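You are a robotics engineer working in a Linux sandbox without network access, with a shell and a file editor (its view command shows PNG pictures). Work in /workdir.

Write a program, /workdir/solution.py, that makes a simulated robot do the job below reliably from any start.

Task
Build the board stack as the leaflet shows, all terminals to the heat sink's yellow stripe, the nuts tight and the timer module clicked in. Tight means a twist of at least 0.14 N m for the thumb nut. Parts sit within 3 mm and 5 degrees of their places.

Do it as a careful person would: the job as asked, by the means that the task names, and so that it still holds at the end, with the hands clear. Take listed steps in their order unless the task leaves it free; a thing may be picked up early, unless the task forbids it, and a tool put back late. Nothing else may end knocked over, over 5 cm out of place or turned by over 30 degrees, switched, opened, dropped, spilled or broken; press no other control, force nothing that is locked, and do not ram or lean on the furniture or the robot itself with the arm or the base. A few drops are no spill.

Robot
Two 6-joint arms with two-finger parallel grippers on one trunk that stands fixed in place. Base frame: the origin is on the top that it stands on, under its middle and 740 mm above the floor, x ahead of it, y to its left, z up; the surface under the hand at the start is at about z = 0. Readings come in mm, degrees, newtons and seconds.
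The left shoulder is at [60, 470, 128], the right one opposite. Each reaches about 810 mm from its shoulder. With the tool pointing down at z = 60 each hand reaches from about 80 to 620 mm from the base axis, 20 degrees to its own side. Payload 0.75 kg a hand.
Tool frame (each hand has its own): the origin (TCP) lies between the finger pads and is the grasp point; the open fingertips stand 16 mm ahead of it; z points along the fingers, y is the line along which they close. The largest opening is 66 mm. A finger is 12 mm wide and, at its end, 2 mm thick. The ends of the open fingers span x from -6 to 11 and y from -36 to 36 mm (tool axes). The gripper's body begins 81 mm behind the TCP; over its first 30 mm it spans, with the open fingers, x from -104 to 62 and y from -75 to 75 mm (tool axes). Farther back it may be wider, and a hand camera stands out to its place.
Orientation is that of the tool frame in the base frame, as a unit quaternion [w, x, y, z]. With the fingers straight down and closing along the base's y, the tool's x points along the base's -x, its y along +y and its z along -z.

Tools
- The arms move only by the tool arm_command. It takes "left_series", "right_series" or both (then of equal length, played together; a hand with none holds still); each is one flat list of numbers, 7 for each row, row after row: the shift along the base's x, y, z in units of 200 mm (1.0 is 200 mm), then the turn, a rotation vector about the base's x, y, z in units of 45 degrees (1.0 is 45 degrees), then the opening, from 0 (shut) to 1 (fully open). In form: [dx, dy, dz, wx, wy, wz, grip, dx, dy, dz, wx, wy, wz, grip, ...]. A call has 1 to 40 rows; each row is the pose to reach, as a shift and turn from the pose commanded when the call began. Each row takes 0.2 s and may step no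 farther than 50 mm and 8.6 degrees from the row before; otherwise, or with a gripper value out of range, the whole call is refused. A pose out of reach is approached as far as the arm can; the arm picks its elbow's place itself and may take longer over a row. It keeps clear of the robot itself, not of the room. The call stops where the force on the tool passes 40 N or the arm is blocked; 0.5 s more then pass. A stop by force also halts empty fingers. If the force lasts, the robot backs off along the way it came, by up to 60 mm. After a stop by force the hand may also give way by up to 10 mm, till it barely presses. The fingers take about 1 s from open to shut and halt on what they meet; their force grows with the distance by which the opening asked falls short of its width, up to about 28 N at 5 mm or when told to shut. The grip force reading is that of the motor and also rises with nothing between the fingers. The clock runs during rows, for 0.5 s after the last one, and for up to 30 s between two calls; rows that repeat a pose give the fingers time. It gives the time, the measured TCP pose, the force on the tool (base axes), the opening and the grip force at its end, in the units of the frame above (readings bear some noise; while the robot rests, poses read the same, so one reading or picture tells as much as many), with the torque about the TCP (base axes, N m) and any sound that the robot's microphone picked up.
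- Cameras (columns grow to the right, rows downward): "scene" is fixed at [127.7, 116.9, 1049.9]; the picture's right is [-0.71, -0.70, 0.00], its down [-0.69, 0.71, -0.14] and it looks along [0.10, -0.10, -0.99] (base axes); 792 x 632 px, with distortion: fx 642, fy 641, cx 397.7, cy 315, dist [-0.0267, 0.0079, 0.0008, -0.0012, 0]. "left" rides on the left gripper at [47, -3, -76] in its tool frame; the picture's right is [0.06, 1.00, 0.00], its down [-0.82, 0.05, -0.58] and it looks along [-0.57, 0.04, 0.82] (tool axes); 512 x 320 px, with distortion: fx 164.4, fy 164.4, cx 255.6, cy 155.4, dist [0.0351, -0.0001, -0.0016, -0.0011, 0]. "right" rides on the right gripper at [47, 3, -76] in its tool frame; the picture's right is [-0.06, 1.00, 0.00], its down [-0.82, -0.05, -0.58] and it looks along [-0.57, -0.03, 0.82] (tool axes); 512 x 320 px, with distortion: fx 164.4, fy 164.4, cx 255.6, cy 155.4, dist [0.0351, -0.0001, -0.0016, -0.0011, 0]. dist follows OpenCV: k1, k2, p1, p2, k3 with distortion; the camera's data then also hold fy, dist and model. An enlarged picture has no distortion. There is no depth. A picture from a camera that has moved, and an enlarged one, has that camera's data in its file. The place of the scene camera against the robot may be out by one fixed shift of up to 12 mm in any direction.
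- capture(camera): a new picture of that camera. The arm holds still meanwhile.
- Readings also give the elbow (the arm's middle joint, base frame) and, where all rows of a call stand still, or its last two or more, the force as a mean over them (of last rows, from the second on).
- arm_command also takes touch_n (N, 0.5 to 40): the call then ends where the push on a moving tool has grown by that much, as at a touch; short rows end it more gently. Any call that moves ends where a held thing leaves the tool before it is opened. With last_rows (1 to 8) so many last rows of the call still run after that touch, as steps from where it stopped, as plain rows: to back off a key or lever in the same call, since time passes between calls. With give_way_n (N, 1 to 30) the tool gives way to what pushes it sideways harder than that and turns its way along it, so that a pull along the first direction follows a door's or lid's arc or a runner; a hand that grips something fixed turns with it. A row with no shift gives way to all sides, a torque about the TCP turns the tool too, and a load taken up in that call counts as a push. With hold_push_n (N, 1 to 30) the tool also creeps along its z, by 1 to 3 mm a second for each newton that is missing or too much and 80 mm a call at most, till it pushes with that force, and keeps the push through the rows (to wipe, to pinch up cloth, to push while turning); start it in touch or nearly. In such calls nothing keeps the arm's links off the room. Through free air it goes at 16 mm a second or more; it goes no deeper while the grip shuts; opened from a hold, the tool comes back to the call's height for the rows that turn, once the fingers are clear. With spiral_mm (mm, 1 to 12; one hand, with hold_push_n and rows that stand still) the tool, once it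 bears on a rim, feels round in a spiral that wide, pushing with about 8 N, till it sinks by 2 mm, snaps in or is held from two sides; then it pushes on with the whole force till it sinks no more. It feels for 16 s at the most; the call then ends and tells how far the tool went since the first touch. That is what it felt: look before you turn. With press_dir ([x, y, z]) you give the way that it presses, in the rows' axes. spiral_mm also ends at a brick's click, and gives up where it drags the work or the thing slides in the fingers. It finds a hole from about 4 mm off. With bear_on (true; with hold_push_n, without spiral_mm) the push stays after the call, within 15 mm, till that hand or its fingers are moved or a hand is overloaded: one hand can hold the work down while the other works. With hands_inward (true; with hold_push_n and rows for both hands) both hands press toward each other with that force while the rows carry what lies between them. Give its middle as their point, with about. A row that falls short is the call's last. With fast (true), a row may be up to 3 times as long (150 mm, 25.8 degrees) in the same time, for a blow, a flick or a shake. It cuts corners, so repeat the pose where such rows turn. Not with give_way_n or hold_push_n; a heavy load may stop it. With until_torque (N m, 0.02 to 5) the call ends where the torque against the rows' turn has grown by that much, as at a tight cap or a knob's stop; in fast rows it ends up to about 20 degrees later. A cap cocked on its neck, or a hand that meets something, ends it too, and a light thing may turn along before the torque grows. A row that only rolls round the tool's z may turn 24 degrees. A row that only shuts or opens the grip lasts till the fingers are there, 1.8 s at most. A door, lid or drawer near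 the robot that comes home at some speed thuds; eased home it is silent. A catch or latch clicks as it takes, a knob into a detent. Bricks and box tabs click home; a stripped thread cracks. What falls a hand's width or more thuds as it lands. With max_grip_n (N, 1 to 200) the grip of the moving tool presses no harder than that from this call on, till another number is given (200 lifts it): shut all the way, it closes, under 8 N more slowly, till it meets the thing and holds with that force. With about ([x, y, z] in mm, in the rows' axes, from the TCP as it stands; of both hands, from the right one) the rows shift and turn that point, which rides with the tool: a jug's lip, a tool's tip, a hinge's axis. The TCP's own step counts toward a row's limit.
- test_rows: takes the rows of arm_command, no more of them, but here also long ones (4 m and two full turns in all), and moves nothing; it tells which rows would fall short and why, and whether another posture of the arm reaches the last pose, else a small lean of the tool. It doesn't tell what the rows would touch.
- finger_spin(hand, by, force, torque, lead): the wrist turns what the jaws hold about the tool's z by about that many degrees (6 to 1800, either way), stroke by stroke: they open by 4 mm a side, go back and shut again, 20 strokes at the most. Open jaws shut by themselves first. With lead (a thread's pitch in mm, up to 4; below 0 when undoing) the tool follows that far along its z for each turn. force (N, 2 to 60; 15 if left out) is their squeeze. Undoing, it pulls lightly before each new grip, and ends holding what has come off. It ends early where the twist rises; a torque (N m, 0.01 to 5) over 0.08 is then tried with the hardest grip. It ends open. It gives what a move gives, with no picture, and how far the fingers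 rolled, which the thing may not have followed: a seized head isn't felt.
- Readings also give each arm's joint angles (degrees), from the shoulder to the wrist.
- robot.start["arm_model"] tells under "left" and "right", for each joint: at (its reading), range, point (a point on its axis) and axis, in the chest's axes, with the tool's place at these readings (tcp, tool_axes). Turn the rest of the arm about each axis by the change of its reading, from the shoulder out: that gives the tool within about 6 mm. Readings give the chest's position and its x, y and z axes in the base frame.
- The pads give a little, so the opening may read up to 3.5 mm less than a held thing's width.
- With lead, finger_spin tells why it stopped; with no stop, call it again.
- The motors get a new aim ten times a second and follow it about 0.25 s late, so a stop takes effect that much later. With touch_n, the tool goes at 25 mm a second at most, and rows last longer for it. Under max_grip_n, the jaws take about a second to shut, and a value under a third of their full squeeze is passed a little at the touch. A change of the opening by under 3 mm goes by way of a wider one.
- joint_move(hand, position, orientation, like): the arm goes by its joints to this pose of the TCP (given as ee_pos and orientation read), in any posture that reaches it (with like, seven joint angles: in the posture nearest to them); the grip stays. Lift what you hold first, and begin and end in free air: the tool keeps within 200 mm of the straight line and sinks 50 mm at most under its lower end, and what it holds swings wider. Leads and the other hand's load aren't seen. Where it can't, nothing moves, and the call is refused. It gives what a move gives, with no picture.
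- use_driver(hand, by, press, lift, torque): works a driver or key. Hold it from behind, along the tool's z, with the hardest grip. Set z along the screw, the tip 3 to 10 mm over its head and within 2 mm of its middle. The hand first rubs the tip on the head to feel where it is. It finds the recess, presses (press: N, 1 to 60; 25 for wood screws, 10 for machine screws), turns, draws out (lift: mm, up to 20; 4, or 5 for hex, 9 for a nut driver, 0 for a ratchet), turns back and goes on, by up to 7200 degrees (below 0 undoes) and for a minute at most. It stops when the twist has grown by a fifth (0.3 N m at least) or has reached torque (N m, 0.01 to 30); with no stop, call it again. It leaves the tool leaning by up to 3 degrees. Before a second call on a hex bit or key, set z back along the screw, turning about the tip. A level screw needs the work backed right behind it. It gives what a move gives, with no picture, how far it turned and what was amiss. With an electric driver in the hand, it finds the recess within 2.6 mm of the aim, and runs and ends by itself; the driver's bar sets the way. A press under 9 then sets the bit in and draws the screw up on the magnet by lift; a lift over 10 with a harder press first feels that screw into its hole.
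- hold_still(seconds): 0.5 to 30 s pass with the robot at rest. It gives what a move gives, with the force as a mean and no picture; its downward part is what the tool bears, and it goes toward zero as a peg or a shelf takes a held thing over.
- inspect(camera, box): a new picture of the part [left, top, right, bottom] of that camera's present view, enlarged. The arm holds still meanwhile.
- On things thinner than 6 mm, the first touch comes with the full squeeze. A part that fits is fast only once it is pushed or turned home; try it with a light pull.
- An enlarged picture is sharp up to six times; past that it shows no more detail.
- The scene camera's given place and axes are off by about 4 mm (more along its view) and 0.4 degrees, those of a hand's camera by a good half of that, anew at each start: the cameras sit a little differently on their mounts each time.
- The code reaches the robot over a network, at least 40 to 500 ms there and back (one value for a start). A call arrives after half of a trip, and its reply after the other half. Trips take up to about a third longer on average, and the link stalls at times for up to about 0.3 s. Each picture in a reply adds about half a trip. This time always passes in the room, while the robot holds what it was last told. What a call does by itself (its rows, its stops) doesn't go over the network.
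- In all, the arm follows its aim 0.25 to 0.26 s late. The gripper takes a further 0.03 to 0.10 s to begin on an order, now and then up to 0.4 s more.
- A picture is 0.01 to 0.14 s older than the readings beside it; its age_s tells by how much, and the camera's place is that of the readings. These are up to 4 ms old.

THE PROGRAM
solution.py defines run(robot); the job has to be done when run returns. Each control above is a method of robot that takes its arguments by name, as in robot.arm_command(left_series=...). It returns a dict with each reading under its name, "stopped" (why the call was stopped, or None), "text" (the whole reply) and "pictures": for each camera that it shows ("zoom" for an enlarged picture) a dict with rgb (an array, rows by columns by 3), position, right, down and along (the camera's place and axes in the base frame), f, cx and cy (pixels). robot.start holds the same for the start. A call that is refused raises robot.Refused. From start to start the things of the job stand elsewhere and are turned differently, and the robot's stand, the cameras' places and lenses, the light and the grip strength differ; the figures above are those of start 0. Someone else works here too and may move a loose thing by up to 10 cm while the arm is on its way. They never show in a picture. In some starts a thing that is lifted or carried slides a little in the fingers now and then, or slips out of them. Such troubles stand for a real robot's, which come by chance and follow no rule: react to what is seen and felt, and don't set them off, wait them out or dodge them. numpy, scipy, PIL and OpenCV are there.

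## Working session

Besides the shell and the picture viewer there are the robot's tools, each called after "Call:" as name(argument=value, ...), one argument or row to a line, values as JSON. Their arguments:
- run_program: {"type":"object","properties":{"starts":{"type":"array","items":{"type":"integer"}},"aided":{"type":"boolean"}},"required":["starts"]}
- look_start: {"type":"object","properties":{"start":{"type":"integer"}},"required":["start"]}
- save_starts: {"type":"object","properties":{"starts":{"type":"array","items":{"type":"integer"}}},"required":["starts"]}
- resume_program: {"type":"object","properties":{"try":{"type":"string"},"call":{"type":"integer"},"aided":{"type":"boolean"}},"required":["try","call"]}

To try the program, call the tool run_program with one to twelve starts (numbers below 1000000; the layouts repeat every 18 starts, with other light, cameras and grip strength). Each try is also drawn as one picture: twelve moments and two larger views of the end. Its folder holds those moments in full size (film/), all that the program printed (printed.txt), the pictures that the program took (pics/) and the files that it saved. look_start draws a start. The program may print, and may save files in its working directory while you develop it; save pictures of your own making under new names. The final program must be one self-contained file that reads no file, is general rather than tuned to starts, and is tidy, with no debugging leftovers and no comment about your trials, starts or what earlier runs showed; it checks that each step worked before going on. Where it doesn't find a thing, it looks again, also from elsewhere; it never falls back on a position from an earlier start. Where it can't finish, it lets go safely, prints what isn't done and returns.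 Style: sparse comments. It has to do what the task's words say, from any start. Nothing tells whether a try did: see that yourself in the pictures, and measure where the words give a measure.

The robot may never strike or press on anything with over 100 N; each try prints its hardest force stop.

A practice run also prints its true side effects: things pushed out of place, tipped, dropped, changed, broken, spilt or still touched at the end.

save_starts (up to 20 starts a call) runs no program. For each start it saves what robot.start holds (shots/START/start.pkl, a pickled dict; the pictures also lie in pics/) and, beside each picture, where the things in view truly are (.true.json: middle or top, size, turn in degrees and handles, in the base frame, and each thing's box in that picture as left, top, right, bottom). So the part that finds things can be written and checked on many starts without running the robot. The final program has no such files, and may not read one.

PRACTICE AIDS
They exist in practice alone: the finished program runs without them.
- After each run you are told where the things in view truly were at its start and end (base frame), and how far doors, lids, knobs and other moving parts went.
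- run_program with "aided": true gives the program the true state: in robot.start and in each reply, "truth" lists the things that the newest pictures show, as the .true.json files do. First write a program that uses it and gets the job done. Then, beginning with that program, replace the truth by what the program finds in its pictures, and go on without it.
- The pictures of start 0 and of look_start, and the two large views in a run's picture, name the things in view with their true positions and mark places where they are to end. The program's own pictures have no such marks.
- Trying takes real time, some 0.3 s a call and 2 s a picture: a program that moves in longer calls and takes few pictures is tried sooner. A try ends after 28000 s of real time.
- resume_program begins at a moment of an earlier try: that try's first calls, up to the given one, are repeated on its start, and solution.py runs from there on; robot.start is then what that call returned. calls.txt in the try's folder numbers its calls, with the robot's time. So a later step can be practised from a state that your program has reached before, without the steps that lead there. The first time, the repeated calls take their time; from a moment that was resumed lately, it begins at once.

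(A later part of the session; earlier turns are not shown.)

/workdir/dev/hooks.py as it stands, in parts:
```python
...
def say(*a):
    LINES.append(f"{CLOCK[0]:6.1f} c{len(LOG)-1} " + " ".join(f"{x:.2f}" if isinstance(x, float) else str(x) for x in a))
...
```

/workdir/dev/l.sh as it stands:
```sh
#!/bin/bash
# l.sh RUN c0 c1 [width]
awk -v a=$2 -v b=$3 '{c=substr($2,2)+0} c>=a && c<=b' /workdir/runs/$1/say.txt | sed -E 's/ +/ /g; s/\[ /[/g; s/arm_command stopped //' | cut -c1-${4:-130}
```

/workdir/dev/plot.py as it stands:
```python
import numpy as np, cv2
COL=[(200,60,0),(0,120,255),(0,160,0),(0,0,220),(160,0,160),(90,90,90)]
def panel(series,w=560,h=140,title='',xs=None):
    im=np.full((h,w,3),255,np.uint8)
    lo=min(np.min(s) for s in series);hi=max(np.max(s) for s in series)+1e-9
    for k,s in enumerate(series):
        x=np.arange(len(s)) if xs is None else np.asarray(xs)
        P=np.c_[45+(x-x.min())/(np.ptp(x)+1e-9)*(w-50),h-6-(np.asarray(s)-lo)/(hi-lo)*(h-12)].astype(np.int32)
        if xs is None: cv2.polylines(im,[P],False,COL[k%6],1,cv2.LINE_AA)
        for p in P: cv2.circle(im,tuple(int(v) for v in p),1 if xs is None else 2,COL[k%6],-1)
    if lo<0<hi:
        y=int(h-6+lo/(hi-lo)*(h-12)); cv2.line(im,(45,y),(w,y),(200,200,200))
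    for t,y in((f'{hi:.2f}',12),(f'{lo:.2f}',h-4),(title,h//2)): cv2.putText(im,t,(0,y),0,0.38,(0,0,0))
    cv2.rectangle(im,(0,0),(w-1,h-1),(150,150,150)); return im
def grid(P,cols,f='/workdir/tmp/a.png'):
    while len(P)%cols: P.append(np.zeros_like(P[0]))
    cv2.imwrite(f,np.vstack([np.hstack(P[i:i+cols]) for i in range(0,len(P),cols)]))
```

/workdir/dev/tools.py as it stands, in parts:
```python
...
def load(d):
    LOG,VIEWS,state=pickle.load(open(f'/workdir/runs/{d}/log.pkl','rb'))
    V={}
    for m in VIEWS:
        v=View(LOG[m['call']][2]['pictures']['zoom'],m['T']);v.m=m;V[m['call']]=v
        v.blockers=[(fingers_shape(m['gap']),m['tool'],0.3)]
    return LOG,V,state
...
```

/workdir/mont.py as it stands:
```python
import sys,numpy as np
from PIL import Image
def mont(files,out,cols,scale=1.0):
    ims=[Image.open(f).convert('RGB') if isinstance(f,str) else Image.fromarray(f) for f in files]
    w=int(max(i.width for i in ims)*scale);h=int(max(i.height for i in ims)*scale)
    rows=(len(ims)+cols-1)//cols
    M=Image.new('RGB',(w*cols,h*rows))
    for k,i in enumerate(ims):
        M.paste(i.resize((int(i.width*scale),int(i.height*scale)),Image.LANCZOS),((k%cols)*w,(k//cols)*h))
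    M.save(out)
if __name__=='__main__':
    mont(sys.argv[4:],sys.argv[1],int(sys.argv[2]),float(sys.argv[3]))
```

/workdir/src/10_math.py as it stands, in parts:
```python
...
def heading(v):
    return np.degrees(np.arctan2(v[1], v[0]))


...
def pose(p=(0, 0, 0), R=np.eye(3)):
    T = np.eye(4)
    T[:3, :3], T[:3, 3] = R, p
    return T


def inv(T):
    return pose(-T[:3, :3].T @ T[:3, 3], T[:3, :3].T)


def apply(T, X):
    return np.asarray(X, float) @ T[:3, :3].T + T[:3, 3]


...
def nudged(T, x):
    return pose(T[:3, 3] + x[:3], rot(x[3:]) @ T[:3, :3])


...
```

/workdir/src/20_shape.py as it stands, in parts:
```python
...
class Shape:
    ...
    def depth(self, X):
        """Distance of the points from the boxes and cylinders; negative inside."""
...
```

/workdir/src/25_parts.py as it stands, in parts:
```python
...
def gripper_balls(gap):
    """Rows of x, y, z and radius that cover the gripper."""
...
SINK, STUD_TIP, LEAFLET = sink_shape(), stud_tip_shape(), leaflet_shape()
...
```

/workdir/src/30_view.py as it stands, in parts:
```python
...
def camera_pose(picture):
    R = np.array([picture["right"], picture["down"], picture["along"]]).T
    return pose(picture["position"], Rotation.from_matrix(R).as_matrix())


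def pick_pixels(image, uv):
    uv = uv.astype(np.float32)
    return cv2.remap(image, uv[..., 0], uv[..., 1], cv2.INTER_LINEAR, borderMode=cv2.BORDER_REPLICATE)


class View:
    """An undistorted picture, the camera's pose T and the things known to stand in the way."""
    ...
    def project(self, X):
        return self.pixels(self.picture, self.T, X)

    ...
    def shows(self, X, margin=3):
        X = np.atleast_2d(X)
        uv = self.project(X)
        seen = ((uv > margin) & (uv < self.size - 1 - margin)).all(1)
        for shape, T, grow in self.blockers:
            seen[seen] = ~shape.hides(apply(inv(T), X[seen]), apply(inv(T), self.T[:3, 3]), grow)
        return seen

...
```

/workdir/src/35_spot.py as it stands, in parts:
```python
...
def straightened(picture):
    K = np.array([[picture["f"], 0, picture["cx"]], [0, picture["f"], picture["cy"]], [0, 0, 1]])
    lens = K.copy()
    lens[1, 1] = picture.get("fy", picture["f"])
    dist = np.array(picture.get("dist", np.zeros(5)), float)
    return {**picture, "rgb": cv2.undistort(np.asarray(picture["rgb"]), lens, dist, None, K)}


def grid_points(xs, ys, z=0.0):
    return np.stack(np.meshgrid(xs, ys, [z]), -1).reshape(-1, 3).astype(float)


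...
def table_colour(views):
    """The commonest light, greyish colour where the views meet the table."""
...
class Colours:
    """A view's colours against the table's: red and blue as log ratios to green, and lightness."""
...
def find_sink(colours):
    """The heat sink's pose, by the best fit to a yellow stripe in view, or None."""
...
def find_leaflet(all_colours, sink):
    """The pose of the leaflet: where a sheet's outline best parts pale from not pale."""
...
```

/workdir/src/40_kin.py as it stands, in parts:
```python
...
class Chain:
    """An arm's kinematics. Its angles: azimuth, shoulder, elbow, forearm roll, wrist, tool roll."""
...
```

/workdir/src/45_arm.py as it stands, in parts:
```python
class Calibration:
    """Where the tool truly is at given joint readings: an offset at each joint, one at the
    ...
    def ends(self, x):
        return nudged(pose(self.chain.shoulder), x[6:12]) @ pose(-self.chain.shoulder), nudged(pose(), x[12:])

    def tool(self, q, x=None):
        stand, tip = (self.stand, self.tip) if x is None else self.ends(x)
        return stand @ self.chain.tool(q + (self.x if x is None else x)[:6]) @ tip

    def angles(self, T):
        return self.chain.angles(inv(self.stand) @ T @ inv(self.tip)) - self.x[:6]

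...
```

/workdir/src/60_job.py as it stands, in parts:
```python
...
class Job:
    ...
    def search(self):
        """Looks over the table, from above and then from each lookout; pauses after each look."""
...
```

Call:
run_program(
  starts=[0,2,3,4,5,6,8,9],
  aided=true,
)

```text
start 0: the program ran to its end; ended at 1128 s after 621 calls; force stops 1, the hardest at 45 N; side effects: none; picture: runs/022_start0/film.png
truly, at the start (base frame, mm): stacking board middle [469.0, 210.0, 9.0], turned 67.0 degrees; stacking board middle [200.0, 294.0, 18.0], turned -139.0 degrees; stacking board middle [341.0, 395.0, 23.0], turned -82.0 degrees; spacer middle [476.0, 83.0, 12.0], turned 100.0 degrees; spacer middle [402.0, -106.0, 18.0], turned -164.0 degrees; spacer middle [448.0, -39.0, 12.0], turned 73.0 degrees; spacer middle [412.0, -40.0, 12.0], turned -56.0 degrees; spacer middle [235.0, 135.0, 12.0], turned -120.0 degrees; spacer middle [297.0, -331.0, 12.0], turned 4.0 degrees; spacer middle [480.0, -120.0, 12.0], turned -28.0 degrees; spacer middle [465.0, 37.0, 12.0], turned -177.0 degrees; thumb nut middle [260.0, -68.0, 7.0], turned 131.0 degrees; thumb nut middle [223.0, -265.0, 7.0], turned 155.0 degrees; thumb nut middle [319.0, -278.0, 7.0], turned -76.0 degrees; thumb nut middle [256.0, 86.0, 7.0], turned 101.0 degrees; timer module middle [255.0, 181.0, 14.0], turned 4.0 degrees
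truly, at the end (base frame, mm): stacking board middle [358.0, 91.0, 41.0], turned -91.0 degrees; stacking board middle [358.0, 91.0, 68.0], turned -91.0 degrees; stacking board middle [358.0, 91.0, 94.0], turned -91.0 degrees; spacer middle [336.0, 154.0, 46.0], turned 99.0 degrees; spacer middle [379.0, 27.0, 46.0], turned 142.0 degrees; spacer middle [379.0, 28.0, 73.0], turned 70.0 degrees; spacer middle [336.0, 154.0, 73.0], turned -60.0 degrees; spacer middle [380.0, 154.0, 46.0], turned -107.0 degrees; spacer middle [336.0, 28.0, 46.0], turned -11.0 degrees; thumb nut middle [336.0, 154.0, 94.0], turned -9.0 degrees; thumb nut middle [223.0, -265.0, 7.0], turned 155.0 degrees; thumb nut middle [379.0, 27.0, 99.0], turned -2.0 degrees; thumb nut middle [380.0, 153.0, 94.0], turned -86.0 degrees; timer module middle [255.0, 181.0, 14.0], turned 4.0 degrees; board rest middle [341.0, 395.0, 7.0], turned -82.0 degrees; peg plate middle [360.0, -160.0, 7.0], turned -90.0 degrees
FAILED Trouble('the thumb nut is not in its place') 3

start 2: the program ran to its end; ended at 1258 s after 551 calls; force stops 0; side effects: none; picture: runs/022_start2/film.png
truly, at the start (base frame, mm): stacking board middle [140.0, 253.0, 18.0], turned 15.0 degrees; stacking board middle [172.0, 89.0, 9.0], turned -179.0 degrees; stacking board middle [325.0, 349.0, 18.0], turned -37.0 degrees; spacer middle [447.0, -83.0, 12.0], turned 163.0 degrees; spacer middle [216.0, -215.0, 12.0], turned -119.0 degrees; spacer middle [258.0, -234.0, 12.0], turned 130.0 degrees; spacer middle [422.0, -225.0, 18.0], turned 23.0 degrees; spacer middle [242.0, -165.0, 12.0], turned -156.0 degrees; spacer middle [456.0, -379.0, 6.0], turned -11.0 degrees; spacer middle [500.0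, -244.0, 6.0], turned 86.0 degrees; spacer middle [446.0, -24.0, 12.0], turned -158.0 degrees; thumb nut middle [444.0, 15.0, 7.0], turned -139.0 degrees; thumb nut middle [344.0, 132.0, 7.0], turned 75.0 degrees; thumb nut middle [308.0, -420.0, 7.0], turned -3.0 degrees; thumb nut middle [270.0, -73.0, 7.0], turned 61.0 degrees; timer module middle [116.0, -220.0, 14.0], turned -11.0 degrees
truly, at the end (base frame, mm): stacking board middle [358.0, -10.0, 41.0], turned -90.0 degrees; stacking board middle [359.0, -9.0, 67.0], turned -90.0 degrees; stacking board middle [359.0, -10.0, 94.0], turned -90.0 degrees; spacer middle [381.0, -72.0, 73.0], turned 165.0 degrees; spacer middle [337.0, -72.0, 46.0], turned 148.0 degrees; spacer middle [380.0, 54.0, 46.0], turned -22.0 degrees; spacer middle [381.0, -72.0, 46.0], turned -169.0 degrees; spacer middle [337.0, 53.0, 46.0], turned -7.0 degrees; spacer middle [337.0, 53.0, 73.0], turned -51.0 degrees; spacer middle [337.0, -72.0, 73.0], turned -157.0 degrees; thumb nut middle [337.0, -72.0, 94.0], turned -57.0 degrees; thumb nut middle [381.0, 54.0, 94.0], turned -150.0 degrees; thumb nut middle [381.0, -72.0, 94.0], turned 148.0 degrees; thumb nut middle [337.0, 54.0, 94.0], turned -158.0 degrees; timer module middle [371.0, -9.0, 102.0], turned -90.0 degrees; board rest middle [288.0, 257.0, 7.0], turned -82.0 degrees

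start 3: the program ran to its end; ended at 978 s after 800 calls; force stops 5, the hardest at 99 N; side effects: none; picture: runs/022_start3/film.png
truly, at the start (base frame, mm): stacking board middle [242.0, 296.0, 21.0], turned -161.0 degrees; stacking board middle [21.0, 256.0, 18.0], turned 169.0 degrees; stacking board middle [35.0, 126.0, 9.0], turned -9.0 degrees; spacer middle [106.0, 45.0, 12.0], turned -77.0 degrees; spacer middle [272.0, -306.0, 18.0], turned -128.0 degrees; spacer middle [-75.0, -162.0, 12.0], turned -9.0 degrees; spacer middle [330.0, -408.0, 12.0], turned 95.0 degrees; spacer middle [472.0, -217.0, 12.0], turned -177.0 degrees; spacer middle [319.0, -47.0, 12.0], turned -15.0 degrees; spacer middle [419.0, -284.0, 12.0], turned 180.0 degrees; spacer middle [371.0, -324.0, 12.0], turned -176.0 degrees; thumb nut middle [17.0, -201.0, 7.0], turned -57.0 degrees; thumb nut middle [345.0, -164.0, 7.0], turned -106.0 degrees; thumb nut middle [234.0, -153.0, 7.0], turned 92.0 degrees; thumb nut middle [131.0, -128.0, 7.0], turned -123.0 degrees; timer module middle [313.0, 16.0, 14.0], turned 121.0 degrees
truly, at the end (base frame, mm): stacking board middle [207.0, -10.0, 41.0], turned -90.0 degrees; stacking board middle [207.0, -10.0, 68.0], turned -90.0 degrees; stacking board middle [35.0, 126.0, 9.0], turned -9.0 degrees; spacer middle [272.0, -306.0, 18.0], turned -128.0 degrees; spacer middle [229.0, -74.0, 46.0], turned -99.0 degrees; spacer middle [186.0, 53.0, 46.0], turned -68.0 degrees; spacer middle [185.0, -73.0, 46.0], turned -131.0 degrees; spacer middle [230.0, 53.0, 73.0], turned 3.0 degrees; spacer middle [229.0, -74.0, 73.0], turned -179.0 degrees; spacer middle [186.0, 53.0, 73.0], turned 22.0 degrees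; thumb nut middle [17.0, -201.0, 7.0], turned -57.0 degrees; thumb nut middle [345.0, -164.0, 7.0], turned -106.0 degrees; thumb nut middle [234.0, -153.0, 7.0], turned 92.0 degrees; thumb nut middle [131.0, -128.0, 7.0], turned -123.0 degrees; timer module middle [313.0, 16.0, 14.0], turned 121.0 degrees; notebook middle [468.0, 470.0, 7.0], turned -96.0 degrees
FAILED Trouble('the arm was stopped: stopped in row 3 (right hand): the force on the tool passed its limit at 64 N (the readings are from after the stop); the commanded pose is now the measured one') 7

start 4: the program ran to its end; ended at 569 s after 364 calls; force stops 0; side effects: none; picture: runs/022_start4/film.png
truly, at the start (base frame, mm): stacking board middle [276.0, 309.0, 17.0], turned -104.0 degrees; stacking board middle [4.0, 173.0, 20.0], turned 59.0 degrees; stacking board middle [130.0, 248.0, 23.0], turned -86.0 degrees; spacer middle [54.0, -125.0, 12.0], turned 175.0 degrees; spacer middle [196.0, -370.0, 12.0], turned -148.0 degrees; spacer middle [135.0, -195.0, 12.0], turned 28.0 degrees; spacer middle [291.0, -52.0, 12.0], turned 27.0 degrees; spacer middle [206.0, -422.0, 12.0], turned -4.0 degrees; spacer middle [74.0, -70.0, 12.0], turned 6.0 degrees; spacer middle [94.0, 5.0, 12.0], turned 41.0 degrees; spacer middle [134.0, 68.0, 12.0], turned 42.0 degrees; thumb nut middle [199.0, 163.0, 7.0], turned -164.0 degrees; thumb nut middle [93.0, -123.0, 7.0], turned 53.0 degrees; thumb nut middle [228.0, -249.0, 13.0], turned -133.0 degrees; thumb nut middle [432.0, -245.0, 7.0], turned 105.0 degrees; timer module middle [67.0, -334.0, 14.0], turned -111.0 degrees
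truly, at the end (base frame, mm): stacking board middle [207.0, -10.0, 41.0], turned -90.0 degrees; stacking board middle [208.0, -9.0, 68.0], turned -90.0 degrees; stacking board middle [129.0, 248.0, 23.0], turned -86.0 degrees; spacer middle [229.0, 53.0, 73.0], turned 161.0 degrees; spacer middle [185.0, 54.0, 73.0], turned 126.0 degrees; spacer middle [186.0, -72.0, 46.0], turned 27.0 degrees; spacer middle [291.0, -52.0, 12.0], turned 27.0 degrees; spacer middle [211.0, -421.0, 12.0], turned -4.0 degrees; spacer middle [229.0, -72.0, 46.0], turned -8.0 degrees; spacer middle [185.0, 54.0, 46.0], turned 40.0 degrees; thumb nut middle [199.0, 163.0, 7.0], turned -164.0 degrees; thumb nut middle [93.0, -123.0, 7.0], turned 53.0 degrees; thumb nut middle [228.0, -249.0, 13.0], turned -133.0 degrees; thumb nut middle [432.0, -245.0, 7.0], turned 105.0 degrees; timer module middle [67.0, -334.0, 14.0], turned -111.0 degrees; notebook middle [468.0, 470.0, 7.0], turned -96.0 degrees
FAILED Trouble('the fingers did not get round the spacer') 8

start 5: the program ran to its end; ended at 1191 s after 505 calls; force stops 0; side effects: none; picture: runs/022_start5/film.png
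truly, at the start (base frame, mm): stacking board middle [382.0, 298.0, 19.0], turned 4.0 degrees; stacking board middle [82.0, 279.0, 18.0], turned 174.0 degrees; stacking board middle [252.0, 265.0, 23.0], turned -104.0 degrees; spacer middle [147.0, -358.0, 12.0], turned -112.0 degrees; spacer middle [269.0, -103.0, 6.0], turned 1.0 degrees; spacer middle [413.0, -72.0, 12.0], turned -35.0 degrees; spacer middle [113.0, -142.0, 12.0], turned -137.0 degrees; spacer middle [393.0, 11.0, 12.0], turned -5.0 degrees; spacer middle [402.0, 163.0, 12.0], turned 164.0 degrees; spacer middle [420.0, 109.0, 12.0], turned 104.0 degrees; spacer middle [272.0, -175.0, 18.0], turned -130.0 degrees; thumb nut middle [462.0, -224.0, 7.0], turned 121.0 degrees; thumb nut middle [198.0, -164.0, 7.0], turned 109.0 degrees; thumb nut middle [180.0, -241.0, 7.0], turned -38.0 degrees; thumb nut middle [187.0, -89.0, 7.0], turned -28.0 degrees; timer module middle [341.0, -340.0, 14.0], turned 118.0 degrees
truly, at the end (base frame, mm): stacking board middle [307.0, 41.0, 41.0], turned -90.0 degrees; stacking board middle [307.0, 39.0, 67.0], turned -90.0 degrees; stacking board middle [307.0, 39.0, 94.0], turned -90.0 degrees; spacer middle [285.0, 103.0, 73.0], turned 113.0 degrees; spacer middle [329.0, -23.0, 46.0], turned 69.0 degrees; spacer middle [329.0, -24.0, 73.0], turned -34.0 degrees; spacer middle [285.0, 103.0, 46.0], turned -5.0 degrees; spacer middle [285.0, -23.0, 73.0], turned -118.0 degrees; spacer middle [329.0, 103.0, 46.0], turned 90.0 degrees; spacer middle [286.0, -23.0, 46.0], turned -113.0 degrees; thumb nut middle [285.0, -23.0, 94.0], turned 165.0 degrees; thumb nut middle [286.0, 103.0, 94.0], turned -112.0 degrees; thumb nut middle [329.0, -23.0, 94.0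], turned 69.0 degrees; thumb nut middle [330.0, 103.0, 94.0], turned -51.0 degrees; timer module middle [319.0, 39.0, 102.0], turned -90.0 degrees; board rest middle [252.0, 265.0, 7.0], turned -104.0 degrees

start 6: the program ran to its end; ended at 1112 s after 559 calls; force stops 1, the hardest at 53 N; side effects: none; picture: runs/022_start6/film.png
truly, at the start (base frame, mm): stacking board middle [404.0, 259.0, 19.0], turned -122.0 degrees; stacking board middle [239.0, 334.0, 18.0], turned 64.0 degrees; stacking board middle [314.0, 487.0, 18.0], turned 135.0 degrees; spacer middle [272.0, -15.0, 12.0], turned -68.0 degrees; spacer middle [418.0, -253.0, 18.0], turned 178.0 degrees; spacer middle [456.0, 18.0, 12.0], turned -1.0 degrees; spacer middle [309.0, -173.0, 18.0], turned 156.0 degrees; spacer middle [533.0, -134.0, 12.0], turned 151.0 degrees; spacer middle [207.0, -153.0, 12.0], turned 141.0 degrees; spacer middle [211.0, 91.0, 12.0], turned 62.0 degrees; spacer middle [180.0, -111.0, 12.0], turned 111.0 degrees; thumb nut middle [211.0, -275.0, 7.0], turned -37.0 degrees; thumb nut middle [255.0, -234.0, 7.0], turned 64.0 degrees; thumb nut middle [459.0, 55.0, 7.0], turned -155.0 degrees; thumb nut middle [463.0, -299.0, 7.0], turned -178.0 degrees; timer module middle [399.0, -292.0, 14.0], turned -105.0 degrees
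truly, at the end (base frame, mm): stacking board middle [358.0, 91.0, 46.0], turned -91.0 degrees; stacking board middle [359.0, 93.0, 73.0], turned -91.0 degrees; stacking board middle [359.0, 95.0, 99.0], turned -91.0 degrees; spacer middle [337.0, 155.0, 48.0], turned -55.0 degrees; spacer middle [379.0, 30.0, 82.0], turned 53.0 degrees; spacer middle [382.0, 155.0, 74.0], turned -4.0 degrees; spacer middle [335.0, 29.0, 56.0], turned 20.0 degrees; spacer middle [336.0, 31.0, 83.0], turned -179.0 degrees; spacer middle [338.0, 156.0, 74.0], turned -169.0 degrees; spacer middle [379.0, 29.0, 56.0], turned 125.0 degrees; thumb nut middle [211.0, -275.0, 7.0], turned -37.0 degrees; thumb nut middle [338.0, 158.0, 96.0], turned -144.0 degrees; thumb nut middle [382.0, 157.0, 95.0], turned 163.0 degrees; thumb nut middle [380.0, 31.0, 108.0], turned 30.0 degrees; timer module middle [399.0, -292.0, 14.0], turned -105.0 degrees; board rest middle [346.0, 385.0, 7.0], turned -110.0 degrees
FAILED Trouble('the thumb nut is not in its place') 3

start 8: the program ran to its end; ended at 1259 s after 564 calls; force stops 0; side effects: none; picture: runs/022_start8/film.png
truly, at the start (base frame, mm): stacking board middle [430.0, 252.0, 16.0], turned 30.0 degrees; stacking board middle [155.0, 310.0, 21.0], turned 109.0 degrees; stacking board middle [263.0, 260.0, 23.0], turned -92.0 degrees; spacer middle [452.0, -55.0, 12.0], turned -155.0 degrees; spacer middle [229.0, 50.0, 12.0], turned -25.0 degrees; spacer middle [249.0, -385.0, 18.0], turned -38.0 degrees; spacer middle [92.0, -107.0, 12.0], turned -175.0 degrees; spacer middle [320.0, -403.0, 18.0], turned -135.0 degrees; spacer middle [197.0, -18.0, 12.0], turned 111.0 degrees; spacer middle [213.0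, -213.0, 12.0], turned -65.0 degrees; spacer middle [428.0, -23.0, 12.0], turned -158.0 degrees; thumb nut middle [184.0, -76.0, 7.0], turned 106.0 degrees; thumb nut middle [432.0, -99.0, 7.0], turned 95.0 degrees; thumb nut middle [281.0, -183.0, 7.0], turned -16.0 degrees; thumb nut middle [163.0, -372.0, 7.0], turned -6.0 degrees; timer module middle [205.0, -440.0, 14.0], turned 127.0 degrees
truly, at the end (base frame, mm): stacking board middle [308.0, -60.0, 41.0], turned -90.0 degrees; stacking board middle [308.0, -60.0, 67.0], turned -90.0 degrees; stacking board middle [308.0, -59.0, 94.0], turned -91.0 degrees; spacer middle [286.0, -122.0, 73.0], turned -136.0 degrees; spacer middle [330.0, 3.0, 46.0], turned -23.0 degrees; spacer middle [287.0, 4.0, 73.0], turned -127.0 degrees; spacer middle [286.0, -122.0, 46.0], turned 155.0 degrees; spacer middle [331.0, 3.0, 73.0], turned -91.0 degrees; spacer middle [330.0, -123.0, 46.0], turned 65.0 degrees; spacer middle [286.0, 3.0, 46.0], turned 70.0 degrees; spacer middle [329.0, -122.0, 73.0], turned -158.0 degrees; thumb nut middle [331.0, 3.0, 94.0], turned -171.0 degrees; thumb nut middle [330.0, -122.0, 94.0], turned -145.0 degrees; thumb nut middle [287.0, 4.0, 94.0], turned 102.0 degrees; thumb nut middle [163.0, -372.0, 7.0], turned -6.0 degrees; timer module middle [205.0, -440.0, 14.0], turned 127.0 degrees
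FAILED Lost('no thumb nut was found') 2

start 9: the program ran to its end; ended at 2443 s after 1968 calls; force stops 0; side effects: none; picture: runs/022_start9/film.png
truly, at the start (base frame, mm): stacking board middle [448.0, 313.0, 16.0], turned -100.0 degrees; stacking board middle [124.0, 309.0, 17.0], turned -177.0 degrees; stacking board middle [277.0, 287.0, 23.0], turned 77.0 degrees; spacer middle [385.0, 102.0, 6.0], turned -180.0 degrees; spacer middle [218.0, 17.0, 12.0], turned -160.0 degrees; spacer middle [487.0, -327.0, 12.0], turned -136.0 degrees; spacer middle [469.0, -140.0, 12.0], turned 29.0 degrees; spacer middle [175.0, -227.0, 12.0], turned 30.0 degrees; spacer middle [239.0, -34.0, 12.0], turned -100.0 degrees; spacer middle [477.0, -32.0, 12.0], turned 90.0 degrees; spacer middle [399.0, -135.0, 12.0], turned 161.0 degrees; thumb nut middle [231.0, -388.0, 7.0], turned -118.0 degrees; thumb nut middle [497.0, -95.0, 7.0], turned -135.0 degrees; thumb nut middle [430.0, 4.0, 7.0], turned -150.0 degrees; thumb nut middle [172.0, -181.0, 7.0], turned -13.0 degrees; timer module middle [169.0, 25.0, 14.0], turned 175.0 degrees
truly, at the end (base frame, mm): stacking board middle [358.0, -10.0, 41.0], turned -90.0 degrees; stacking board middle [359.0, -9.0, 67.0], turned -90.0 degrees; stacking board middle [358.0, -9.0, 94.0], turned -90.0 degrees; spacer middle [336.0, 53.0, 46.0], turned 55.0 degrees; spacer middle [381.0, -72.0, 46.0], turned -92.0 degrees; spacer middle [380.0, -72.0, 73.0], turned 43.0 degrees; spacer middle [337.0, -72.0, 46.0], turned 29.0 degrees; spacer middle [380.0, 54.0, 73.0], turned -84.0 degrees; spacer middle [337.0, -72.0, 73.0], turned 105.0 degrees; spacer middle [336.0, 54.0, 73.0], turned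 173.0 degrees; thumb nut middle [180.0, -25.0, 9.0], turned -59.0 degrees; thumb nut middle [381.0, -72.0, 94.0], turned -16.0 degrees; thumb nut middle [381.0, 54.0, 94.0], turned 39.0 degrees; thumb nut middle [337.0, 54.0, 94.0], turned 123.0 degrees; timer module middle [167.0, 6.0, 11.0], turned 180.0 degrees; board rest middle [284.0, 279.0, 7.0], turned -102.0 degrees
FAILED Mistake('the thumb nut was not where it was expected') 2
```

```bash
cd /workdir; cat > dev/digest.py <<'EOF'
import sys,glob,re
for d in sorted(glob.glob(f'/workdir/runs/{sys.argv[1]}*')):
    L=open(d+'/say.txt').read().split('\n')
    print('==',d.split('/')[-1],'done',sum('DONE' in l for l in L),'t',[l for l in L if l.strip()][-1][:7],'tw',*[l.split('twist ')[1][:4] for l in L if ' twist ' in l],'seeks',sum('sank' in l for l in L),'snap',sum('snap' in l for l in L))
    step='';out=[]
    for l in L:
        if ' STEP ' in l: step=l.split('STEP ')[1].split()[0]
        if re.search('TROUBLE|FAILED|STOPPED|SOUND|Error',l) and not re.search('sank and bears|snap|as much as was asked|TROUBLE None',l):
            w=l.split(None,2);m=re.sub(r"; the commanded.*|arm_command stopped |\(the readings.*|TROUBLE |'\).*|the |force on the tool passed its limit at",'',w[-1])[:80]
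            if out and out[-1][0]==(step,m): out[-1][1].append(w[1])
            else: out.append([(step,m),[w[1]]])
    for (s,m),c in out[:14]: print('  s'+s,*c[:3],f'x{len(c)}' if len(c)>3 else '',m)
EOF
python3 dev/digest.py 022
```

```text
== 022_start0 done 13 t 1127.6  tw 0.16 0.15 seeks 7 snap 0
  s3 c92  Mistake('spacer was not where it was expected
  s12 c423  STOPPED in row 10 (left hand): held thing left tool
  s12 c423  Trouble('fingers lost thumb nut
  s13 c595 c599 c603 x5 Trouble('thumb nut is not in its place
  s13 c615  FAILED Trouble('thumb nut is not in its place
  s13 c618  STOPPED in row 3 (left hand):  45 N 
== 022_start2 done 16 t 1258.0  tw 0.19 0.16 0.18 0.25 seeks 5 snap 1
  s12 c392  Trouble('thumb nut is not tight
== 022_start3 done 9 t  977.6  tw seeks 1 snap 0
  s1 c55  Mistake('spacer was not where it was expected
  s6 c155  STOPPED in row 11 (right hand):  51 N 
  s6 c155  Trouble('arm was stopped: stopped in row 11 (right hand):  51 N 
  s6 c161 c169 c171 x5 Mistake('spacer was not where it was expected
  s9 c351 c408 c464 x8 Mistake('spacer was not where it was expected
  s9 c788  STOPPED in row 7 (right hand):  99 N 
  s9 c788  Trouble('arm was stopped: stopped in row 7 (right hand):  99 N 
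  s9 c791  STOPPED in row 3 (right hand):  59 N 
  s9 c791  Trouble('arm was stopped: stopped in row 3 (right hand):  59 N 
  s9 c794  STOPPED in row 3 (right hand):  53 N 
  s9 c794  Trouble('arm was stopped: stopped in row 3 (right hand):  53 N 
  s9 c797  STOPPED in row 3 (right hand):  64 N 
  s9 c797  FAILED Trouble('arm was stopped: stopped in row 3 (right hand):  64 N 
== 022_start4 done 8 t  568.7  tw seeks 0 snap 0
  s2 c74  Mistake('spacer was not where it was expected
  s5 c144  STOPPED in row 15 (left hand): held thing left tool
  s5 c146  Slip('green board slipped out of fingers
  s5 c151 c185  Mistake('green board was not where it was expected
  s5 c222  Mistake('green board has moved
  s6 c243 c245  Mistake('spacer was not where it was expected
  s8 c301 c313 c325 x5 Trouble('fingers did not get round spacer
  s8 c361  FAILED Trouble('fingers did not get round spacer
== 022_start5 done 16 t 1190.5  tw 0.25 0.24 0.22 0.20 seeks 3 snap 1
  s8 c203  Mistake('spacer was not where it was expected
  s9 c232  Mistake('spacer was not where it was expected
== 022_start6 done 13 t 1112.1  tw 0.19 0.23 seeks 2 snap 0
  s6 c151  Trouble('spacer cannot be reached
  s6 c158  Mistake('spacer was not where it was expected
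  s9 c231 c236  Mistake('spacer was not where it was expected
  s11 c318  STOPPED in row 10 (left hand): held thing left tool
  s13 c537  Trouble('thumb nut is not in its place
  s13 c540  STOPPED in row 3 (left hand):  53 N 
  s13 c540  Trouble('arm was stopped: stopped in row 3 (left hand):  53 N 
  s13 c544 c548 c552  Trouble('thumb nut is not in its place
  s13 c556  FAILED Trouble('thumb nut is not in its place
== 022_start8 done 14 t 1258.8  tw 0.14 0.17 0.14 0.16 0.17 seeks 0 snap 0
  s2 c77  Mistake('spacer was not where it was expected
  s11 c282  Mistake('thumb nut was not where it was expected
  s14 c561  FAILED Lost('no thumb nut was found
== 022_start9 done 14 t 2443.4  tw 0.11 0.13 0.11 0.12 0.13 0.12 0.12 0.14 0.11 0.14 0.13 0.12 0.12 0.11 0.14 0.13 0.12 0.14 0.15 0.15 0.13 0.13 0.13 0.21 seeks 0 snap 0
  s11 c318 c370 c456 x4 Trouble('thumb nut is not tight
  s12 c666  Mistake('thumb nut was not where it was expected
  s13 c771  STOPPED in row 10 (right hand): held thing left tool
  s13 c771  Trouble('fingers lost thumb nut
  s13 c792  STOPPED in row 10 (right hand): held thing left tool
  s13 c792  Trouble('fingers lost thumb nut
  s14 c905 c958 c1011 x20 Mistake('thumb nut was not where it was expected
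  s14 c1965  FAILED Mistake('thumb nut was not where it was expected
```

```bash
cd /workdir; grep PREPARED runs/022_start3/say.txt | sed -E 's/ +/ /g' | cut -c1-420; dev/l.sh 022_start3 150 160; dev/l.sh 022_start3 784 790; cat > dev/world.py <<'EOF'
import sys; sys.path.insert(0,'/workdir/dev')
from tools import *
ims=[]
for r in sys.argv[3:]:
    LOG,V,st=load(r)
    k=next(i for i,l in enumerate(LOG) if l[0]=='capture');p=straightened(LOG[k][2]['pictures']['scene']);v=View(p,camera_pose(p));im=v.rgb.copy()
    X=apply(st['leaflet'],[(0,-212,0),(0,212,0),(0,212,300),(0,-212,300)])
    cv2.polylines(im,[v.project(X).astype(np.int32)],True,(255,0,0),1);ims.append(im)
mont(ims,'/workdir/tmp/a.png',int(sys.argv[2]),float(sys.argv[1]))
EOF
python3 dev/world.py 1 1 022_start3
```

```text
 41.5 c30 PREPARED [195.9 -27.9 0. ] yaw -89.8 tilt 0.0 leaflet [339.9 110.1 0. ] yaw -2.0 tilt 31.5 tan[236. 288.] gre[ 4. 208.] thu[ 223. -170.] thu[ 120. -146.] thu[ 7. -218.] spa[ 464. -229.] spa[ -7. 125.] spa[93. 22.] spa[ 322. -422.] spa[ -87. -182.]
 233.9 c150 confirmed [-1.54 0.59 -0.43 0.1 0.35 -0.1 ] 0.97/188
 235.3 c152 sink 0.96 78 off [-0.01 0.36 -0.1 -0.32 -0.52 -0.05] res [0.86 -0.93 0.11 0.3 0.43 0.07]
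 235.3 c152 DONE 5 green board
 235.3 c152 STEP 6 spacer (-63, 22, 72.4)
 238.2 c153 move left [305. 418. 210.] [-0.34 1.54 -2.82 0.22 -0.94 0.04]
 238.2 c154 SCENE
 238.2 c154 saw tim[306. -6.] thu[224. -171.] thu[121. -146.] thu[7. -219.] spa[510. -119.]
 238.2 c154 plan spacer [510. -119. 14.] right 3.48 leans 20 20 [221. 30. 86.]
 243.6 c155 STOPPED in row 11 (right hand): the force on the tool passed its limit at 51 N (the readings are from after the stop);
 243.6 c155 TROUBLE Trouble('the arm was stopped: stopped in row 11 (right hand): the force on the tool passed its limit at 51 N (
 244.4 c156 grip 66.00 -> 65.90 0.20
 245.5 c157 glide [-0.5 -1.5 -6.1 -0.3 0.5 -0.1] F [-1.8, -1.0, -2.6] gap 65.90
 245.5 c157 plan spacer [510. -119. 14.] right 2.76 leans 20 20 [221. 30. 86.]
 246.9 c158 move right [510. -135. 81.] [0.25 -3.42 3.99 0.17 -0.52 0.11]
 246.9 c159 saw
 246.9 c159 fit_part spacer NONE [509.9 -119.2 14. ] yaw 0.0 tilt 0.0 TRUTH thumb nut [345.0, -164.0, 7.0] yaw -106.0 tilt 0
 249.1 c160 move right [511. -139. 164.] [0.17 -3.7 3.06 0.33 -0.47 -0.24]
 960.8 c784 move right [388. -241. 260.] [1.26 -0.54 -1.86 -0.22 0.13 0.2 ]
 960.8 c785 saw
 960.8 c786 saw tim[300. -1.]
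 960.8 c787 saw spa[649. -307.]
 960.8 c787 plan spacer [649. -307. 14.] right 3.45 leans 20 20 [174. -92. 87.]
 964.2 c788 STOPPED in row 7 (right hand): the force on the tool passed its limit at 99 N (the readings are from after the stop); 
 964.2 c788 TROUBLE Trouble('the arm was stopped: stopped in row 7 (right hand): the force on the tool passed its limit at 99 N (t
 965.0 c789 grip 66.00 -> 65.70 0.00
 966.0 c790 glide [0.3 0.1 -4.7 -0.2 -0.1 0.4] F [-2.9, -0.2, -4.4] gap 65.70
 966.0 c790 plan spacer [649. -307. 14.] right 3.46 leans 20 20 [174. -92. 87.]
```

View /workdir/tmp/a.png

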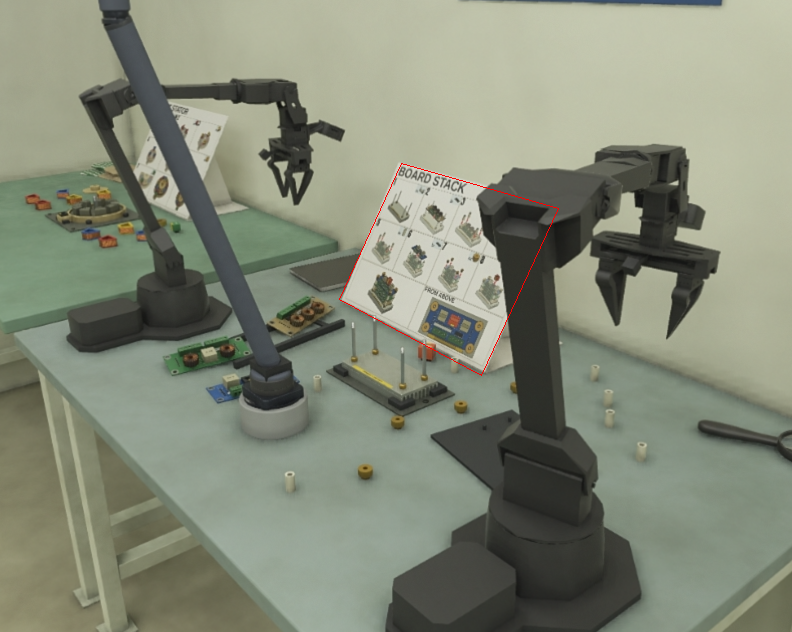

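```bash
cd /workdir; cat > tmp/c4.py <<'EOF'
import sys,json; sys.path.insert(0,'/workdir/dev')
from tools import *
LOG,V,st=load('022_start3')
ch=Chain(LOG[0][2],'right');m=Calibration(ch);m.x=st['arms'][1][0];m.stand,m.tip=m.ends(m.x)
def rd(r):
    w,x,y,z=r['right_orientation'];return pose(r['right_ee_pos'],Rotation.from_quat([x,y,z,w]).as_matrix())
B=gripper_balls(66)
for c in (155,788):
    prev=next(l[2] for l in LOG[c-1::-1] if 'right_ee_pos' in l[2]);T0=rd(prev)
    rows=np.array(LOG[c][1]['right_series']).reshape(-1,7)*[200,200,200,np.pi/4,np.pi/4,np.pi/4,66]
    for i,T in enumerate([nudged(T0,r[:6]) for r in rows]+[rd(LOG[c][2])]):
        T=m.tool(ch.angles(T));X=apply(T,B[:,:3]);d=LEAFLET.depth(apply(inv(st['leaflet']),X))-B[:,3]
        if i>3: print(c,i+1,T[:3,3].round(),'leaf',round(d.min()),B[d.argmin()].round(),X[d.argmin()].round(),'maxx',round((X[:,0]+B[:,3]).max()))
names={}
for i in range(18):
    th={}
    for f in glob.glob(f'/workdir/shots/{i}/pics/*.true.json'):
        for t in json.load(open(f))['things']: th[(t['name'],tuple(t.get('centre',t.get('top'))))]=t
    for (n,c),t in th.items(): names.setdefault(n,[]).append((*c,*t['size']))
for n,v in names.items(): v=np.array(v);print(n,len(v),v.min(0)[:2],v.max(0)[:2],v.max(0)[3:])
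EOF
python3 tmp/c4.py
```

```text
155 5 [ 443. -296.  160.] leaf 130 [ 12.  63. -97.  18.] [ 460. -252.  266.] maxx 549
155 6 [ 473. -254.  142.] leaf 98 [ 12.  63. -97.  18.] [ 505. -224.  249.] maxx 566
155 7 [ 498. -215.  125.] leaf 70 [ 53.   0. -79.  15.] [ 467. -192.  212.] maxx 574
155 8 [ 514. -180.  110.] leaf 41 [ 53.   0. -79.  15.] [ 495. -157.  200.] maxx 592
155 9 [ 522. -154.   98.] leaf 35 [ 53.   0. -79.  15.] [ 512. -131.  190.] maxx 602
155 10 [ 517. -136.   91.] leaf 34 [ 53.   0. -79.  15.] [ 513. -115.  183.] maxx 597
155 11 [ 509. -132.   97.] leaf 25 [ 53.   0. -79.  15.] [ 507. -112.  190.] maxx 588
155 12 [ 512. -170.  109.] leaf 32 [ 53.   0. -79.  15.] [ 502. -143.  200.] maxx 593
788 5 [ 568. -286.  130.] leaf 115 [-10.  63. -97.  18.] [ 525. -236.  225.] maxx 641
788 6 [ 608. -298.  102.] leaf 144 [ 12.  63. -97.  18.] [ 548. -251.  190.] maxx 681
788 7 [ 635. -306.   83.] leaf 167 [ 12.  63. -97.  18.] [ 577. -257.  171.] maxx 709
788 8 [ 645. -309.   77.] leaf 176 [ 12.  63. -97.  18.] [ 587. -259.  164.] maxx 718
788 9 [ 520. -277.  167.] leaf 104 [-10.  63. -97.  18.] [ 474. -229.  262.] maxx 591
stacking board 54 [ 4. 88.] [471. 487.] [140.  58.  18.]
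spacer 144 [ -75. -422.] [562. 186.] [12. 12. 24.]
thumb nut 72 [  12. -439.] [530. 224.] [20. 20. 14.]
timer module 18 [  67. -440.] [444. 181.] [26. 21. 28.]
```

```bash
cd /workdir; python3 - <<'EOF'
import sys; sys.path.insert(0,'/workdir/dev')
from tools import *
from PIL import Image
print(sorted(os.listdir('runs/022_start3/film')))
ims=[]
for i in (3,10,14,8,12,1):
    s=pickle.load(open(f'/workdir/shots/{i}/start.pkl','rb'));p=straightened(s['pictures']['scene']);v=View(p,camera_pose(p));im=v.rgb.copy()
    for x in (600,650,700):
        cv2.polylines(im,[v.project([(x,y,0) for y in range(-600,601,50)]).astype(np.int32)],False,(255,0,0),1)
    ims.append(im)
mont(ims,'tmp/a.png',3,0.62)
EOF
```

```text
['00_0s.png', '01_42s.png', '02_94s.png', '03_155s.png', '04_238s.png', '05_343s.png', '06_433s.png', '07_548s.png', '08_617s.png', '09_738s.png', '10_858s.png', '11_978s.png']
```

View /workdir/tmp/a.png

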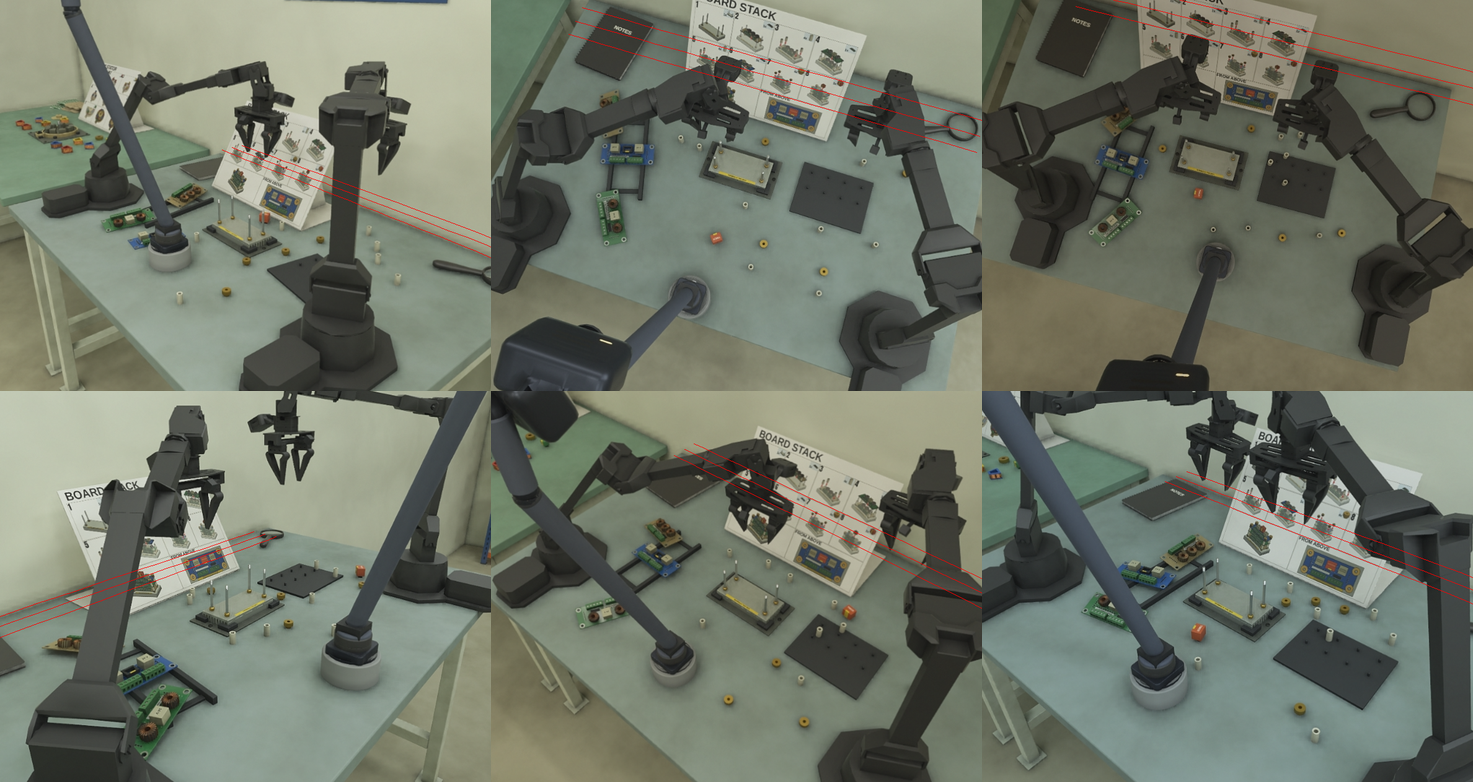

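```bash
cd /workdir; cat > tmp/c5.py <<'EOF'
import sys,json; sys.path.insert(0,'/workdir/dev')
from tools import *
names={};plans=[];S={}
for i in range(18):
    s=pickle.load(open(f'/workdir/shots/{i}/start.pkl','rb'));p=straightened(s['pictures']['scene']);v=View(p,camera_pose(p));tc=table_colour([v]);c=Colours(v,tc);T=find_sink(c);Lf=find_leaflet([c],T);S[i]=T
    true=np.round((T[:2,3]-(8,40))/50)*50+(8,40)
    print(i,true,(Lf-T)[:2,3].round(),round(heading(Lf[:3,0])),end=' | ')
    th={}
    for f in glob.glob(f'/workdir/shots/{i}/pics/*.true.json'):
        for t in json.load(open(f))['things']: th[(t['name'],tuple(t.get('centre',t.get('top'))))]=t
    for (n,cc),t in th.items(): names.setdefault(n,[]).append(cc[:2]-true)
    X=grid_points(np.arange(-500,450,2),np.arange(-900,800,2))+T[:3,3];uv=v.project(X).reshape(850,-1,2)
    im=pick_pixels(v.rgb.astype(np.float32),uv)/tc*140;im[~v.shows(X).reshape(850,-1)]=np.nan;plans.append(im)
pickle.dump(S,open('tmp/sinks.pkl','wb'))
im=np.clip(np.nan_to_num(np.nanmedian(plans,0)),0,255).astype(np.uint8).copy();print()
for n,v in names.items():
    v=np.array(v);print(n,v.min(0),v.max(0))
    for x,y in v: cv2.circle(im,(int((x+500)/2),int((y+900)/2)),2,{'st':(0,160,0),'sp':(255,255,255),'th':(255,200,0),'ti':(255,0,0)}[n[:2]],-1)
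im[::50,::4]=(0,0,255);im[::4,::50]=(0,0,255)
mont([np.ascontiguousarray(im.transpose(1,0,2)[::-1,::-1])],'tmp/a.png',1,1.2)
EOF
python3 tmp/c5.py 2>/dev/null
```

```text
0 [358.  90.] [181. -20.] -1 | 1 [258.  40.] [180. -15.] 0 | 2 [358. -10.] [173. -44.] 2 | 3 [208. -10.] [147. 133.] 0 | 4 [208. -10.] [149.  42.] -5 | 5 [308.  40.] [180. -19.] 2 | 6 [358.  90.] [168.  50.] 0 | 7 [258.  40.] [169.  12.] -2 | 8 [308. -60.] [181.  -5.] 0 | 9 [358. -10.] [179.  42.] -1 | 10 [358. -10.] [152.  12.] 0 | 11 [358. -10.] [177.   4.] 0 | 12 [258. -10.] [170.  18.] 1 | 13 [258. -10.] [179. -19.] -3 | 14 [258.  90.] [242.  42.] 1 | 15 [308.  40.] [172.  17.] 1 | 16 [258.  40.] [167. -73.] 0 | 17 [358. -10.] [177.  -6.] 0 | 
stacking board [-252.   48.] [172. 397.]
spacer [-283. -421.] [264. 180.]
thumb nut [-293. -429.] [224. 173.]
timer module [-242. -382.] [186.  91.]
```

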